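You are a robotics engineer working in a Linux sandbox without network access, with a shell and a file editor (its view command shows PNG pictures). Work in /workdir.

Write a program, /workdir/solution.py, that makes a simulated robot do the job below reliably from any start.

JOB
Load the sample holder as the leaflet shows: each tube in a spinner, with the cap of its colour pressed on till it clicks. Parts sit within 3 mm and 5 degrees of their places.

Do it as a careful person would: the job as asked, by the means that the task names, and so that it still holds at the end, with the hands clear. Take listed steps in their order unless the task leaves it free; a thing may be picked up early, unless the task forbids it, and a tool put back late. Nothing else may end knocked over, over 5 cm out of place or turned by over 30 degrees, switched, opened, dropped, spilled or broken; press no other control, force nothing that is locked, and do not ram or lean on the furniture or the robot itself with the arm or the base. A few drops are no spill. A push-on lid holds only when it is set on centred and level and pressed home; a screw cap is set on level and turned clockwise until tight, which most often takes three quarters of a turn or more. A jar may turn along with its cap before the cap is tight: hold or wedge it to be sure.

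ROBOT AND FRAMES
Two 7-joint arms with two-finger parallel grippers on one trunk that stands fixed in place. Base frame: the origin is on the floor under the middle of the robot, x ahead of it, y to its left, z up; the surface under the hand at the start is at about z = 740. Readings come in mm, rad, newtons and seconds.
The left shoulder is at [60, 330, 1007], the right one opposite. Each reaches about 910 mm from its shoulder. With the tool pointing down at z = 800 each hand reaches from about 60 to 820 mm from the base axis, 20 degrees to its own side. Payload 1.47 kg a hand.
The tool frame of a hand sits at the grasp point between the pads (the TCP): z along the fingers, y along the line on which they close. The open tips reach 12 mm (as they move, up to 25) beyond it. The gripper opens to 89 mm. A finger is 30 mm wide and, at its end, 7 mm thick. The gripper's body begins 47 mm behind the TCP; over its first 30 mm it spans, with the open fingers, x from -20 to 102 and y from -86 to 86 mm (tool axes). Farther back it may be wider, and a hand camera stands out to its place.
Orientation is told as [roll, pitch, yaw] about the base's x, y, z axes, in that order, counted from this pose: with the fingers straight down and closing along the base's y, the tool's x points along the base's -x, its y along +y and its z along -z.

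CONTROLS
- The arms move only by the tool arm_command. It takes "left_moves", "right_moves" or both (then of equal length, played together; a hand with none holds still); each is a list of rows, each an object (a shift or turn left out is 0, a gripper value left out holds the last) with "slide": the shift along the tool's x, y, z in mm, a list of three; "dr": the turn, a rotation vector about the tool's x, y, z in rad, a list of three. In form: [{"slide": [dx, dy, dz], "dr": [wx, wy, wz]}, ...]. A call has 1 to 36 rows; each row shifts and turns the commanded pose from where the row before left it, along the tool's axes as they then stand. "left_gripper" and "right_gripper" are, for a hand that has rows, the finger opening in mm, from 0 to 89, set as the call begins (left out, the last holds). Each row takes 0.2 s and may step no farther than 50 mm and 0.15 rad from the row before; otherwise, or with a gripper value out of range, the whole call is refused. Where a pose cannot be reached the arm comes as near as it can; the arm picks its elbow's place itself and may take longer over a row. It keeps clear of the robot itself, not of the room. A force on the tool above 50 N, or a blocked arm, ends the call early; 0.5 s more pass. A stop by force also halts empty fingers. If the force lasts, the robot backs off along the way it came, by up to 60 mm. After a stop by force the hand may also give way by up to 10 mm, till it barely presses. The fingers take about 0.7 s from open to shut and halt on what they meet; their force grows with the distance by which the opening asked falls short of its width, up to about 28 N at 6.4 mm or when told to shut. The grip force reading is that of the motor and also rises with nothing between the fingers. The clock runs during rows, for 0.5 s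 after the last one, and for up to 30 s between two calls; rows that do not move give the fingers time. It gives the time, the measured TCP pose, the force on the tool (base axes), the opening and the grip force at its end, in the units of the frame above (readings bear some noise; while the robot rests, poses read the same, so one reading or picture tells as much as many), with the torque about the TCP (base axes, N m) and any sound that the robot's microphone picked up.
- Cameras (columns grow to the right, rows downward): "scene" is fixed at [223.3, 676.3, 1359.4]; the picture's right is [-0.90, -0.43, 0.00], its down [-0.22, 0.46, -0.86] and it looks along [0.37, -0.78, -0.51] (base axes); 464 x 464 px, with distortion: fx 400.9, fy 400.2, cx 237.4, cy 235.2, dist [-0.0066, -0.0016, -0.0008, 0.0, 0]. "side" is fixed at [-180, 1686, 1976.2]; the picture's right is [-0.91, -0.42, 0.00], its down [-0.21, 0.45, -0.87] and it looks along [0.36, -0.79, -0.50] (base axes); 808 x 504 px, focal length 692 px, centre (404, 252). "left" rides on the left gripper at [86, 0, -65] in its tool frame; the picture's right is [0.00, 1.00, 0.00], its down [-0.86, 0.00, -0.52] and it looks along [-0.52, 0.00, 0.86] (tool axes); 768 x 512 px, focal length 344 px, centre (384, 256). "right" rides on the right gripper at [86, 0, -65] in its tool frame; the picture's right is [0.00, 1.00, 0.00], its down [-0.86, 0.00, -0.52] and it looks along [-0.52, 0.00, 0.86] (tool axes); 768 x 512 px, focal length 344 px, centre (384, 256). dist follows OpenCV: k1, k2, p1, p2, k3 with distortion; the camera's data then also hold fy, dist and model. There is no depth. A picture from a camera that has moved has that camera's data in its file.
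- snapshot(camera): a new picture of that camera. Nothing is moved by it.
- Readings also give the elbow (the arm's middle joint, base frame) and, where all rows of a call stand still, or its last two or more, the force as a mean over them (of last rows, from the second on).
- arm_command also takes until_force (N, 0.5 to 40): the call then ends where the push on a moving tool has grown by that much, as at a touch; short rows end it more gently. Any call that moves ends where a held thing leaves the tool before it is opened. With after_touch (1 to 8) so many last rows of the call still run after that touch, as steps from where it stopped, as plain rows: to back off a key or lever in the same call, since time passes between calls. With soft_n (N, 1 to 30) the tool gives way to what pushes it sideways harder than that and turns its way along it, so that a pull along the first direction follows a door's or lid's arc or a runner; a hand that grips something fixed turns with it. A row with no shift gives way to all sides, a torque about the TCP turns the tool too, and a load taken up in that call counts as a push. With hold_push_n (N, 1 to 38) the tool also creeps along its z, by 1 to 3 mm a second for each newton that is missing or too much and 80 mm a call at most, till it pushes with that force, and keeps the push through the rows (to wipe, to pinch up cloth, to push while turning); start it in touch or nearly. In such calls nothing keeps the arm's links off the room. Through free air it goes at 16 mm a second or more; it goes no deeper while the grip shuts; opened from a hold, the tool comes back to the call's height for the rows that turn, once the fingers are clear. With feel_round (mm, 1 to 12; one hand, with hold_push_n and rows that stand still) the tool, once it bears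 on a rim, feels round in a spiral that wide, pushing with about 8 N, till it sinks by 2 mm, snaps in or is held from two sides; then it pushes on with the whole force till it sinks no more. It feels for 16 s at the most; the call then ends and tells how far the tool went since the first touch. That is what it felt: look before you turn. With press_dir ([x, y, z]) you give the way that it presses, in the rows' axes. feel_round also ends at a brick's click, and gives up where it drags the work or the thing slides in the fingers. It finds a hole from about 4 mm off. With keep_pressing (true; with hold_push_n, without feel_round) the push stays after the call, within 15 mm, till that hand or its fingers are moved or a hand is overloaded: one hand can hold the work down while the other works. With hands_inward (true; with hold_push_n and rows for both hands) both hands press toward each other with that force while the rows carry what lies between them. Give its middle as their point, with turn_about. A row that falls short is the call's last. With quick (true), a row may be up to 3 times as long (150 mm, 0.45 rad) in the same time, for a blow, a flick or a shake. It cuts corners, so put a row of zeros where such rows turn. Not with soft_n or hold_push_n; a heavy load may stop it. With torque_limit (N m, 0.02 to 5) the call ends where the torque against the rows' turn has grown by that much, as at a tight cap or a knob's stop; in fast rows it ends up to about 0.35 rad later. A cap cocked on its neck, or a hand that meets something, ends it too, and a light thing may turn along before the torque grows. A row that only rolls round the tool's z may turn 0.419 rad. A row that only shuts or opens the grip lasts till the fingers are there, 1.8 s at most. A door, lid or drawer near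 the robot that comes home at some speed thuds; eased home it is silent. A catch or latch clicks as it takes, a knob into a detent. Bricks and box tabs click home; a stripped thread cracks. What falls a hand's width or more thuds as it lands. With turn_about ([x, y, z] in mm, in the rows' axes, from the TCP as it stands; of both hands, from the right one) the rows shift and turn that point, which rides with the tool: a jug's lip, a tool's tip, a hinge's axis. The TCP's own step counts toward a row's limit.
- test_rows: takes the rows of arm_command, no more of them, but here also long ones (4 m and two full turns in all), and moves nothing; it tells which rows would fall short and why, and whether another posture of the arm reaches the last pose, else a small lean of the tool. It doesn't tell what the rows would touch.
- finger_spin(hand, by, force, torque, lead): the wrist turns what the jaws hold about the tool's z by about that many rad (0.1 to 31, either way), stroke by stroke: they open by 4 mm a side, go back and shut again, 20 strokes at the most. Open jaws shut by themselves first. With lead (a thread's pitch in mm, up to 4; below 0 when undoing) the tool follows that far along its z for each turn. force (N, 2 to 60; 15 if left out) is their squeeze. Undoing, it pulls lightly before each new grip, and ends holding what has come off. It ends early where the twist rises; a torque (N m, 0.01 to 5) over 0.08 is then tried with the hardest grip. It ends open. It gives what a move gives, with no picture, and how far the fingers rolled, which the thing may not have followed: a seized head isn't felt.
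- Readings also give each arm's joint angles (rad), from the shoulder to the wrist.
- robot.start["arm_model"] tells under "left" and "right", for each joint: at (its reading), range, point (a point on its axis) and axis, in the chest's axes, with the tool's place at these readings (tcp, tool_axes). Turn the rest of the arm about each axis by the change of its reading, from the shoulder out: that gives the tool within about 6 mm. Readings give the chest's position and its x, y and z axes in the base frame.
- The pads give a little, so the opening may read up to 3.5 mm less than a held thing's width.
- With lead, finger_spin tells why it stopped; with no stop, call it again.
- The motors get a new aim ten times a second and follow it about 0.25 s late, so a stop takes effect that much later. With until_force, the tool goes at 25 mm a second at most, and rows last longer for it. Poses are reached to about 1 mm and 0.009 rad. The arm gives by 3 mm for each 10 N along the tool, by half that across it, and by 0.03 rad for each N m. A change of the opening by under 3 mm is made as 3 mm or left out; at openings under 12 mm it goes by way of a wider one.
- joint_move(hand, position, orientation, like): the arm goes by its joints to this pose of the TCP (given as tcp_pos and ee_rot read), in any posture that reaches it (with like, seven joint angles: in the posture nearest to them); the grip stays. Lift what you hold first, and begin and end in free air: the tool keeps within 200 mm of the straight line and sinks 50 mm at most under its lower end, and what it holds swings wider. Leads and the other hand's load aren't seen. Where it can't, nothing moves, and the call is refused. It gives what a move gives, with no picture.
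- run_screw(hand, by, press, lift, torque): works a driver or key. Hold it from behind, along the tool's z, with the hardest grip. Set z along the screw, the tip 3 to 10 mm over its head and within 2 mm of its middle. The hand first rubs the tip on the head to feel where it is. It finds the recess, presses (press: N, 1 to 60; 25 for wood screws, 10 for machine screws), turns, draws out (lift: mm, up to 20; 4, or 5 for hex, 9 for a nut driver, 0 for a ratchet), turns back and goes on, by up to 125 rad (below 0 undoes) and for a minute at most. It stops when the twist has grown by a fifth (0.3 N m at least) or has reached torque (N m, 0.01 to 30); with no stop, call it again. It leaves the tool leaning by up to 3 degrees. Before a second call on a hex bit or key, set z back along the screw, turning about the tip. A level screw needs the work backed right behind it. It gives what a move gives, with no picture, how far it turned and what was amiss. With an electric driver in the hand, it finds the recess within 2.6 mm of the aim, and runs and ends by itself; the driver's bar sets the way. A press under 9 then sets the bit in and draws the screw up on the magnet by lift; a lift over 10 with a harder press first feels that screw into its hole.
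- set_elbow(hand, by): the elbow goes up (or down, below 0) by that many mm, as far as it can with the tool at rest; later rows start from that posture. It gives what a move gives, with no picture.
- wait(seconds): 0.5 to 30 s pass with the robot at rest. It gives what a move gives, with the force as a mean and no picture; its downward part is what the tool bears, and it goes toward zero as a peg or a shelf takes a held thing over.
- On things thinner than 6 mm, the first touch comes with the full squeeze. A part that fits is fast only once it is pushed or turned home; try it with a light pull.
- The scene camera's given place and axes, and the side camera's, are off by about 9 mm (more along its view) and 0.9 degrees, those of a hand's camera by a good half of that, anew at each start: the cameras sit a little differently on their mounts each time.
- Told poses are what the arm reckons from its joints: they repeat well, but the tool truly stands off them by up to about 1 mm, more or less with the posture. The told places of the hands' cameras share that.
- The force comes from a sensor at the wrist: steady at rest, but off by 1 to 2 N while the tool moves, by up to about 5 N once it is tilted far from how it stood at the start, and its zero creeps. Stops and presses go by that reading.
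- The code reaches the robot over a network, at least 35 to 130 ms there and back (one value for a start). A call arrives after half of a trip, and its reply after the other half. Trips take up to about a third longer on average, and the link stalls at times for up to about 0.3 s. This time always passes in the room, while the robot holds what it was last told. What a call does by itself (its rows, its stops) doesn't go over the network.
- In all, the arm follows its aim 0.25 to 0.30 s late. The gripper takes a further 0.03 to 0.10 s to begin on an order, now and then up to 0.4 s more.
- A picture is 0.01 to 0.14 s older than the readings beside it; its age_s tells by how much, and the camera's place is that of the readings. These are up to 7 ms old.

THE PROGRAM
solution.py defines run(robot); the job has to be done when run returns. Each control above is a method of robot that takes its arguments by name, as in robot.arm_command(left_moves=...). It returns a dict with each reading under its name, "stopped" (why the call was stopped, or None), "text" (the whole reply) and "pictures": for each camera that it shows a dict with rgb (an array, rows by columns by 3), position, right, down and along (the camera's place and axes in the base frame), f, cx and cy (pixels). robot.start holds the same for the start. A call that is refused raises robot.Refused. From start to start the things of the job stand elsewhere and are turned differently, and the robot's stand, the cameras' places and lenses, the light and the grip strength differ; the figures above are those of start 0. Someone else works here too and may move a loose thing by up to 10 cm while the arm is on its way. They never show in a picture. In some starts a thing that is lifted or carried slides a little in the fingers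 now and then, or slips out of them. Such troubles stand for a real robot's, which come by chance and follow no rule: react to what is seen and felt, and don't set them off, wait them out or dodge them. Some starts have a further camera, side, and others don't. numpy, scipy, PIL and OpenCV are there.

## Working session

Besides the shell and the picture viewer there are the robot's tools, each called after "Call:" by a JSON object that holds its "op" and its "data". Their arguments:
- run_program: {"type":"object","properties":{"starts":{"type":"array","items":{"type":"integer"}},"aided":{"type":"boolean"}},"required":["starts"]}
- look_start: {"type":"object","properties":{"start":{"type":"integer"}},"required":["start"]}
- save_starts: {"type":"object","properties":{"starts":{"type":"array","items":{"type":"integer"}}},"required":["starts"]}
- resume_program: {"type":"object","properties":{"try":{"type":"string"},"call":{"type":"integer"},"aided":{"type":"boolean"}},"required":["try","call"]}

Start 0 reads:
time_s: 0.0
left_tcp_pos: [420.9, 193.6, 1081.7]
left_ee_rot: [0.0, -0.002, 0.0]
left_ft_force: [0.0, 0.0, 0.0]
left_ft_torque: [0.0, 0.0, 0.0]
left_finger_gap: 88.8
left_grip_force: 0.1
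left_joint angles: [0.782, -0.339, -0.346, 2.03, -0.113, 1.429, -2.674]
left_elbow: [37.0, 377.8, 1299.8]
right_tcp_pos: [423.1, -188.2, 1036.5]
right_ee_rot: [0.002, -0.002, 0.0]
right_ft_force: [0.0, 0.0, 0.0]
right_ft_torque: [0.0, 0.0, 0.0]
right_finger_gap: 88.8
right_grip_force: 0.0
right_joint angles: [0.599, -0.311, -0.197, 2.152, -0.063, 1.293, -2.712]
right_elbow: [32.0, -360.9, 1302.0]
chest position: [0.1, 0.1, 1007.0]
chest axes: [[1.0, 0.0004, 0.0], [-0.0004, 1.0, 0.0], [0.0, 0.0, 1.0]]
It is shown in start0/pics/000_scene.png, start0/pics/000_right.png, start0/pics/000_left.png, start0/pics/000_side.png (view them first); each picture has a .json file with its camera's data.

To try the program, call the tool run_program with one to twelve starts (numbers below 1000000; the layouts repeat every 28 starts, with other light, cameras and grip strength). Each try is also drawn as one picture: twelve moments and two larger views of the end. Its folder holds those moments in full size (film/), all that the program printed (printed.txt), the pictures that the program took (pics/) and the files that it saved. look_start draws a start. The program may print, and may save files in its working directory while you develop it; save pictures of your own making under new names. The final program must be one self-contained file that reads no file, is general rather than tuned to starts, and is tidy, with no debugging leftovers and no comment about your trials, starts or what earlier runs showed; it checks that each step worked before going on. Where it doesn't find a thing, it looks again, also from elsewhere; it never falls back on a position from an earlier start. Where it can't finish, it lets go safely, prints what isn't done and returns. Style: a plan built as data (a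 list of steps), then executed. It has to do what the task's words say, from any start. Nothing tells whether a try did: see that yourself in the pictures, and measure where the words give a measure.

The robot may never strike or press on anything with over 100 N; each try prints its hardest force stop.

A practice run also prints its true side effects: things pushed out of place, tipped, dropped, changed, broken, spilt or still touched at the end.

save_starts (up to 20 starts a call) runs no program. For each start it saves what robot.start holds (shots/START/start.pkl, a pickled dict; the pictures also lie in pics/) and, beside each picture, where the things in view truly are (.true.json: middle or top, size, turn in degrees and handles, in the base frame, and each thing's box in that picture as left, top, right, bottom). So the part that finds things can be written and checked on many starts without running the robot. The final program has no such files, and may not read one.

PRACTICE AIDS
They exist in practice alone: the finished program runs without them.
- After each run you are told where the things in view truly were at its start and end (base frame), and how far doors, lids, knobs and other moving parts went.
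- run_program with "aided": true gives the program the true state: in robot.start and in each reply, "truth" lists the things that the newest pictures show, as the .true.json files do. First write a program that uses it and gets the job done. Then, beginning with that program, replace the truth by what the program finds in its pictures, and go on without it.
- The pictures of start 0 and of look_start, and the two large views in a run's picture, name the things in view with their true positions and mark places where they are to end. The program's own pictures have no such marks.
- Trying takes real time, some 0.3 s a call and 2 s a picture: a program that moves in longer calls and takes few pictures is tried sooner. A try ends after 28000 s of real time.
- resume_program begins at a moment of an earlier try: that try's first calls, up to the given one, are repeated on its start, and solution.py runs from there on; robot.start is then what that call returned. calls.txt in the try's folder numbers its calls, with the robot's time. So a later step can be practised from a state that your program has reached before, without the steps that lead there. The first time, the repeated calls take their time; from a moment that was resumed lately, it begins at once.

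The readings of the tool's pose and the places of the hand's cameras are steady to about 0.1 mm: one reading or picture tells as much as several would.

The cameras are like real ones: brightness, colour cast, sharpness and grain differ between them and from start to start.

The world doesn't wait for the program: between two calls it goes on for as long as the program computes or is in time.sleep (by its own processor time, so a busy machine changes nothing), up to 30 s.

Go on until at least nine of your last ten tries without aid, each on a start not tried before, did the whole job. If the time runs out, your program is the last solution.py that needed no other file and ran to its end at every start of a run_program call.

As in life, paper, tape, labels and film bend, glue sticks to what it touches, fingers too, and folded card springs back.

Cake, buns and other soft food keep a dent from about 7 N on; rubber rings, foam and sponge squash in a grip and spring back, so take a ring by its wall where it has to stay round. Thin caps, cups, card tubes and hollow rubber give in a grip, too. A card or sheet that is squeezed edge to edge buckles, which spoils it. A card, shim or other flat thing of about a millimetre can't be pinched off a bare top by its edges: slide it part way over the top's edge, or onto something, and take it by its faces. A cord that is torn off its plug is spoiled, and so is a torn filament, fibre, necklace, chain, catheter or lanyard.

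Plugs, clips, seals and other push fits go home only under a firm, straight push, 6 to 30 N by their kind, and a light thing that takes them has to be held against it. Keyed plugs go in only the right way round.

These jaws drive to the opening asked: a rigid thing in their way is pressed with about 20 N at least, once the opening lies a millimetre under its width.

```bash
cd /workdir; ls -laR . | head -50; for f in start0/pics/*.json; do echo $f; cat $f; echo; done; nproc; python3 -V
```

```text
.:
total 16
drwxr-xr-x  4 agent agent 4096 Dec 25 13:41 .
drwxr-xr-x 22 root  root  4096 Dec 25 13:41 ..
drwxr-xr-x  2 agent agent 4096 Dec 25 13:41 pics
drwxr-xr-x  3 agent agent 4096 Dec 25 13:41 start0

./pics:
total 8
drwxr-xr-x 2 agent agent 4096 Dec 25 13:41 .
drwxr-xr-x 4 agent agent 4096 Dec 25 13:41 ..

./start0:
total 12
drwxr-xr-x 3 agent agent 4096 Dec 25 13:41 .
drwxr-xr-x 4 agent agent 4096 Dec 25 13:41 ..
drwxr-xr-x 2 agent agent 4096 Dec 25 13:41 pics

./start0/pics:
total 1820
drwxr-xr-x 2 agent agent   4096 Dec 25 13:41 .
drwxr-xr-x 3 agent agent   4096 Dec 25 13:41 ..
-rw-r--r-- 1 agent agent    194 Jan  1  1970 000_left.json
-rw-r--r-- 1 agent agent 442432 Jan  1  1970 000_left.png
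-rw-r--r-- 1 agent agent    193 Jan  1  1970 000_right.json
-rw-r--r-- 1 agent agent 433412 Jan  1  1970 000_right.png
-rw-r--r-- 1 agent agent    272 Jan  1  1970 000_scene.json
-rw-r--r-- 1 agent agent 297769 Jan  1  1970 000_scene.png
-rw-r--r-- 1 agent agent    197 Jan  1  1970 000_side.json
-rw-r--r-- 1 agent agent 657132 Jan  1  1970 000_side.png
start0/pics/000_left.json
{"position": [334.6, 193.7, 1145.3], "right": [0.0008, 1.0, -0.0004], "down": [0.8554, -0.0005, 0.5181], "along": [0.518, -0.0007, -0.8554], "f": 344.4, "cx": 384.0, "cy": 256.0, "age_s": 0.028}
start0/pics/000_right.json
{"position": [337.0, -189.0, 1101.2], "right": [0.0005, 1.0, 0.0012], "down": [0.8554, -0.001, 0.5179], "along": [0.5179, 0.0008, -0.8554], "f": 344.4, "cx": 384.0, "cy": 256.0, "age_s": 0.032}
start0/pics/000_scene.json
{"position": [223.3, 676.3, 1359.4], "right": [-0.9012, -0.4333, 0.0], "down": [-0.2189, 0.4552, -0.863], "along": [0.374, -0.7778, -0.5051], "f": 400.9, "cx": 237.4, "cy": 235.2, "fy": 400.2, "dist": [-0.0066, -0.0016, -0.0008, 0.0, 0], "model": "radial", "age_s": 0.035}
start0/pics/000_side.json
{"position": [-180.0, 1686.0, 1976.2], "right": [-0.908, -0.4189, 0.0], "down": [-0.2088, 0.4526, -0.867], "along": [0.3631, -0.7872, -0.4984], "f": 692.4, "cx": 404.0, "cy": 252.0, "age_s": 0.023}
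2
Python 3.13.15
```

View /workdir/start0/pics/000_scene.png

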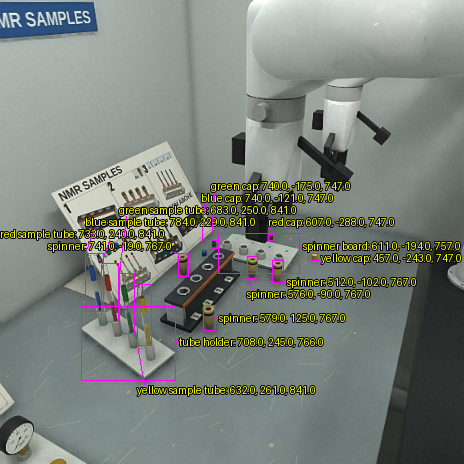

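View /workdir/start0/pics/000_right.png

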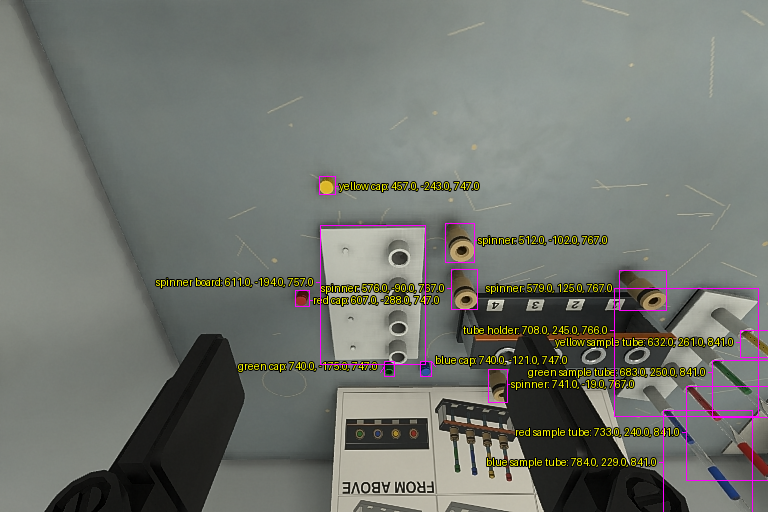

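View /workdir/start0/pics/000_left.png

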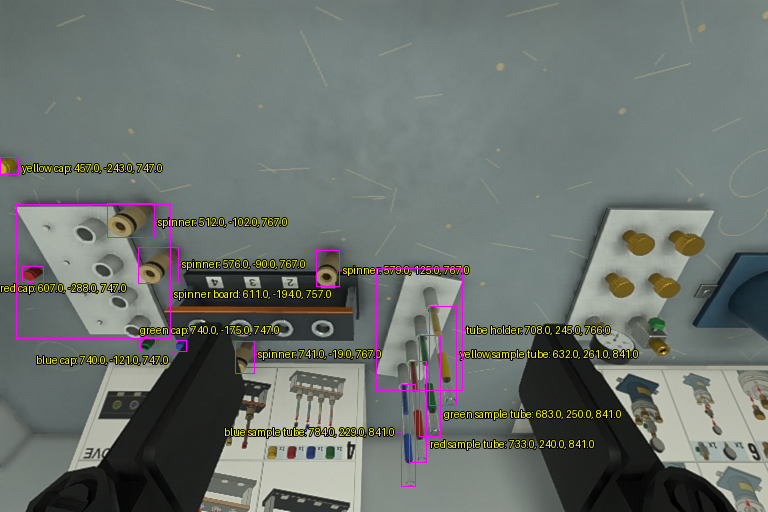

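View /workdir/start0/pics/000_side.png

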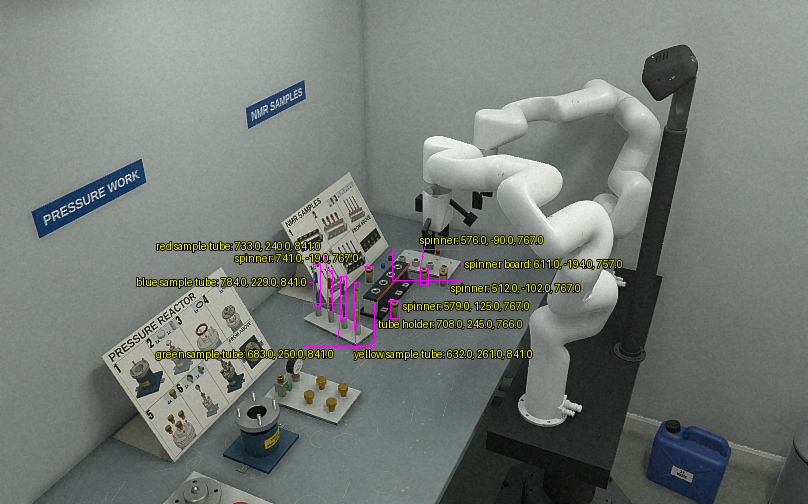

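Call:
{"op": "save_starts", "data": {"starts": [0,1,2,3,4,5,6,7,8,9,10,11,12,13]}}

```text
shots/0: start.pkl, pics/000_scene.true.json, pics/000_right.true.json, pics/000_left.true.json, pics/000_side.true.json
shots/1: start.pkl, pics/000_scene.true.json, pics/000_right.true.json, pics/000_left.true.json, pics/000_side.true.json
shots/2: start.pkl, pics/000_scene.true.json, pics/000_right.true.json, pics/000_left.true.json, pics/000_side.true.json
shots/3: start.pkl, pics/000_scene.true.json, pics/000_right.true.json, pics/000_left.true.json, pics/000_side.true.json
shots/4: start.pkl, pics/000_scene.true.json, pics/000_right.true.json, pics/000_left.true.json, pics/000_side.true.json
shots/5: start.pkl, pics/000_scene.true.json, pics/000_right.true.json, pics/000_left.true.json, pics/000_side.true.json
shots/6: start.pkl, pics/000_scene.true.json, pics/000_right.true.json, pics/000_left.true.json, pics/000_side.true.json
shots/7: start.pkl, pics/000_scene.true.json, pics/000_right.true.json, pics/000_left.true.json, pics/000_side.true.json
shots/8: start.pkl, pics/000_scene.true.json, pics/000_right.true.json, pics/000_left.true.json, pics/000_side.true.json
shots/9: start.pkl, pics/000_scene.true.json, pics/000_right.true.json, pics/000_left.true.json, pics/000_side.true.json
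shots/10: start.pkl, pics/000_scene.true.json, pics/000_right.true.json, pics/000_left.true.json, pics/000_side.true.json
shots/11: start.pkl, pics/000_scene.true.json, pics/000_right.true.json, pics/000_left.true.json, pics/000_side.true.json
shots/12: start.pkl, pics/000_scene.true.json, pics/000_right.true.json, pics/000_left.true.json, pics/000_side.true.json
shots/13: start.pkl, pics/000_scene.true.json, pics/000_right.true.json, pics/000_left.true.json, pics/000_side.true.json
```

Call:
{"op": "look_start", "data": {"start": 1}}

```text
time_s: 0.0
left_tcp_pos: [452.2, 98.5, 1010.0]
left_ee_rot: [0.0, 0.0, 0.0]
left_ft_force: [0.0, 0.0, 0.0]
left_ft_torque: [0.0, 0.0, 0.0]
left_finger_gap: 88.8
left_grip_force: 0.1
left_joint angles: [0.48, -0.07, 0.052, 1.995, 0.003, 1.218, -2.611]
left_elbow: [87.1, 313.0, 1302.9]
right_tcp_pos: [397.3, -237.0, 1088.4]
right_ee_rot: [0.0, 0.002, -0.002]
right_ft_force: [0.0, 0.0, 0.0]
right_ft_torque: [0.0, 0.0, 0.0]
right_finger_gap: 88.8
right_grip_force: 0.1
right_joint angles: [0.82, -0.483, -0.417, 2.105, -0.19, 1.487, -2.679]
right_elbow: [12.0, -413.1, 1289.3]
chest position: [-0.0, -0.0, 1007.0]
chest axes: [[1.0, 0.0004, 0.0], [-0.0004, 1.0, 0.0], [0.0, 0.0, 1.0]]
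pictures: runs/002_start1/pics/000_scene.png, runs/002_start1/pics/000_right.png, runs/002_start1/pics/000_left.png, runs/002_start1/pics/000_side.png
```

```bash
cd /workdir; ls shots/0 shots/0/pics; cat shots/0/pics/000_right.true.json; echo; python3 -c "
import pickle
s=pickle.load(open('shots/0/start.pkl','rb'))
for k,v in s.items():
    if k!='pictures': print(k, repr(v)[:3000])
for k,v in s['pictures'].items(): print(k, {a:(b.shape if a=='rgb' else b) for a,b in v.items()})
"; pip list 2>/dev/null
```

```text
shots/0:
pics
start.pkl

shots/0/pics:
000_left.json
000_left.png
000_left.true.json
000_right.json
000_right.png
000_right.true.json
000_scene.json
000_scene.png
000_scene.true.json
000_side.json
000_side.png
000_side.true.json
{"time_s": 0.0, "things": [{"name": "spinner", "centre": [741.0, -19.0, 767.0], "size": [25.0, 25.0, 55.0], "yaw": -36.0, "tilt": 0, "foot_top_z": [740.0, 795.0], "box": [488, 369, 507, 402]}, {"name": "spinner", "centre": [579.0, 125.0, 767.0], "size": [25.0, 25.0, 55.0], "yaw": 139.0, "tilt": 0, "foot_top_z": [740.0, 795.0], "box": [619, 270, 666, 310]}, {"name": "spinner", "centre": [512.0, -102.0, 767.0], "size": [25.0, 25.0, 55.0], "yaw": 97.0, "tilt": 0, "foot_top_z": [740.0, 795.0], "box": [445, 223, 474, 262]}, {"name": "spinner", "centre": [576.0, -90.0, 767.0], "size": [25.0, 25.0, 55.0], "yaw": -39.0, "tilt": 0, "foot_top_z": [740.0, 795.0], "box": [451, 269, 477, 309]}, {"name": "red sample tube", "centre": [733.0, 240.0, 841.0], "size": [10.0, 10.0, 178.0], "yaw": -102.0, "tilt": 0, "foot_top_z": [752.0, 930.0], "box": [686, 386, 768, 480]}, {"name": "yellow sample tube", "centre": [632.0, 261.0, 841.0], "size": [10.0, 10.0, 178.0], "yaw": -102.0, "tilt": 0, "foot_top_z": [752.0, 930.0], "box": [740, 330, 768, 357]}, {"name":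 "blue sample tube", "centre": [784.0, 229.0, 841.0], "size": [10.0, 10.0, 178.0], "yaw": -102.0, "tilt": 0, "foot_top_z": [752.0, 930.0], "box": [663, 410, 752, 512]}, {"name": "green sample tube", "centre": [683.0, 250.0, 841.0], "size": [10.0, 10.0, 178.0], "yaw": -102.0, "tilt": 0, "foot_top_z": [752.0, 930.0], "box": [712, 360, 768, 417]}, {"name": "red cap", "centre": [607.0, -288.0, 747.0], "size": [15.0, 15.0, 15.0], "yaw": 38.0, "tilt": 0, "foot_top_z": [740.0, 755.0], "box": [295, 290, 309, 306]}, {"name": "yellow cap", "centre": [457.0, -243.0, 747.0], "size": [15.0, 15.0, 15.0], "yaw": 101.0, "tilt": 0, "foot_top_z": [740.0, 755.0], "box": [319, 176, 335, 194]}, {"name": "blue cap", "centre": [740.0, -121.0, 747.0], "size": [15.0, 15.0, 15.0], "yaw": -135.0, "tilt": 0, "foot_top_z": [740.0, 755.0], "box": [420, 361, 431, 376]}, {"name": "green cap", "centre": [740.0, -175.0, 747.0], "size": [15.0, 15.0, 15.0], "yaw": -164.0, "tilt": 180, "foot_top_z": [740.0, 755.0], "box": [384, 361, 394, 376]}, {"name": "spinner board", "centre": [611.0, -194.0, 757.0], "size": [120.0, 210.0, 34.0], "yaw": -89.0, "tilt": 0, "foot_top_z": [740.0, 774.0], "box": [320, 225, 425, 364]}, {"name": "tube holder", "centre": [708.0, 245.0, 766.0], "size": [80.0, 210.0, 52.0], "yaw": -102.0, "tilt": 0, "foot_top_z": [740.0, 792.0], "box": [614, 288, 758, 416]}]}
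stopped None
text 'time_s: 0.0\nleft_tcp_pos: [420.9, 193.6, 1081.7]\nleft_ee_rot: [0.0, -0.002, 0.0]\nleft_ft_force: [0.0, 0.0, 0.0]\nleft_ft_torque: [0.0, 0.0, 0.0]\nleft_finger_gap: 88.8\nleft_grip_force: 0.1\nleft_joint angles: [0.782, -0.339, -0.346, 2.03, -0.113, 1.429, -2.674]\nleft_elbow: [37.0, 377.8, 1299.8]\nright_tcp_pos: [423.1, -188.2, 1036.5]\nright_ee_rot: [0.002, -0.002, 0.0]\nright_ft_force: [0.0, 0.0, 0.0]\nright_ft_torque: [0.0, 0.0, 0.0]\nright_finger_gap: 88.8\nright_grip_force: 0.0\nright_joint angles: [0.599, -0.311, -0.197, 2.152, -0.063, 1.293, -2.712]\nright_elbow: [32.0, -360.9, 1302.0]\nchest position: [0.1, 0.1, 1007.0]\nchest axes: [[1.0, 0.0004, 0.0], [-0.0004, 1.0, 0.0], [0.0, 0.0, 1.0]]'
time_s 0.0
left_tcp_pos [420.9, 193.6, 1081.7]
left_ee_rot [0.0, -0.002, 0.0]
left_ft_force [0.0, 0.0, 0.0]
left_ft_torque [0.0, 0.0, 0.0]
left_finger_gap 88.8
left_grip_force 0.1
left_joint angles [0.782, -0.339, -0.346, 2.03, -0.113, 1.429, -2.674]
left_elbow [37.0, 377.8, 1299.8]
right_tcp_pos [423.1, -188.2, 1036.5]
right_ee_rot [0.002, -0.002, 0.0]
right_ft_force [0.0, 0.0, 0.0]
right_ft_torque [0.0, 0.0, 0.0]
right_finger_gap 88.8
right_grip_force 0.0
right_joint angles [0.599, -0.311, -0.197, 2.152, -0.063, 1.293, -2.712]
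right_elbow [32.0, -360.9, 1302.0]
chest position [0.1, 0.1, 1007.0]
chest axes [[1.0, 0.0004, 0.0], [-0.0004, 1.0, 0.0], [0.0, 0.0, 1.0]]
arm_model {'left': {'at': [0.78156, -0.3379, -0.34627, 2.03069, -0.11397, 1.42908, -2.67297], 'range': [[-3.05433, 3.05433], [-2.02458, 2.05949], [-3.05433, 3.05433], [-0.05236, 3.15905], [-3.05433, 3.05433], [-1.65806, 3.10669], [-3.05433, 3.05433]], 'point': [[60.0, 330.0, 0.0], [60.0, 330.0, 0.0], [-8.9, 398.4, 276.4], [36.7, 378.2, 292.8], [352.7, 227.8, 321.3], [352.7, 227.8, 321.3], [420.7, 193.4, 224.5]], 'axis': [[0.0, 0.0, -1.0], [0.7044, 0.7098, 0.0], [0.2353, -0.2335, -0.9435], [0.4353, 0.8932, -0.1125], [-0.8831, 0.4479, 0.1393], [0.4524, 0.8918, 0.0001], [-0.0019, 0.0008, 1.0]], 'slides': [False, False, False, False, False, False, False], 'tcp': [420.9, 193.3, 74.7], 'tool_axes': [[-1.0, 0.0008, -0.0019], [0.0008, 1.0, -0.0008], [0.0019, -0.0008, -1.0]]}, 'right': {'at': [0.59935, -0.31067, -0.1974, 2.15182, -0.06231, 1.29329, -2.71311], 'range': [[-3.05433, 3.05433], [-2.02458, 2.05949], [-3.05433, 3.05433], [-0.05236, 3.15905], [-3.05433, 3.05433], [-1.65806, 3.10669], [-3.05433, 3.05433]], 'point': [[60.0, -330.0, 0.0], [60.0, -330.0, 0.0], [-13.9, -380.5, 279.0], [32.3, -361.4, 294.7], [353.3, -220.2, 276.0], [353.3, -220.2, 276.0], [422.6, -188.5, 179.1]], 'axis': [[0.0, 0.0, 1.0], [-0.5641, 0.8257, 0.0], [-0.2524, -0.1724, 0.9521], [-0.399, 0.915, 0.0599], [0.8754, 0.3995, -0.272], [-0.4152, 0.9097, 0.0001], [0.0018, 0.0009, -1.0]], 'slides': [False, False, False, False, False, False, False], 'tcp': [422.9, -188.4, 29.3], 'tool_axes': [[-1.0, 0.0004, -0.0018], [0.0003, 1.0, 0.0009], [0.0018, 0.0009, -1.0]]}}
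scene {'position': array([ 223.3,  676.3, 1359.4]), 'right': array([-0.9012, -0.4333,  0.    ]), 'down': array([-0.2189,  0.4552, -0.863 ]), 'along': array([ 0.374 , -0.7778, -0.5051]), 'f': 400.9, 'cx': 237.4, 'cy': 235.2, 'fy': 400.2, 'dist': array([-0.0066, -0.0016, -0.0008,  0.    ,  0.    ]), 'model': 'radial', 'age_s': 0.035, 'rgb': (464, 464, 3)}
right {'position': array([ 337. , -189. , 1101.2]), 'right': array([5.0e-04, 1.0e+00, 1.2e-03]), 'down': array([ 0.8554, -0.001 ,  0.5179]), 'along': array([ 5.179e-01,  8.000e-04, -8.554e-01]), 'f': 344.4, 'cx': 384.0, 'cy': 256.0, 'age_s': 0.032, 'rgb': (512, 768, 3)}
left {'position': array([ 334.6,  193.7, 1145.3]), 'right': array([ 8.e-04,  1.e+00, -4.e-04]), 'down': array([ 8.554e-01, -5.000e-04,  5.181e-01]), 'along': array([ 5.180e-01, -7.000e-04, -8.554e-01]), 'f': 344.4, 'cx': 384.0, 'cy': 256.0, 'age_s': 0.028, 'rgb': (512, 768, 3)}
side {'position': array([-180. , 1686. , 1976.2]), 'right': array([-0.908 , -0.4189,  0.    ]), 'down': array([-0.2088,  0.4526, -0.867 ]), 'along': array([ 0.3631, -0.7872, -0.4984]), 'f': 692.4, 'cx': 404.0, 'cy': 252.0, 'age_s': 0.023, 'rgb': (504, 808, 3)}
```

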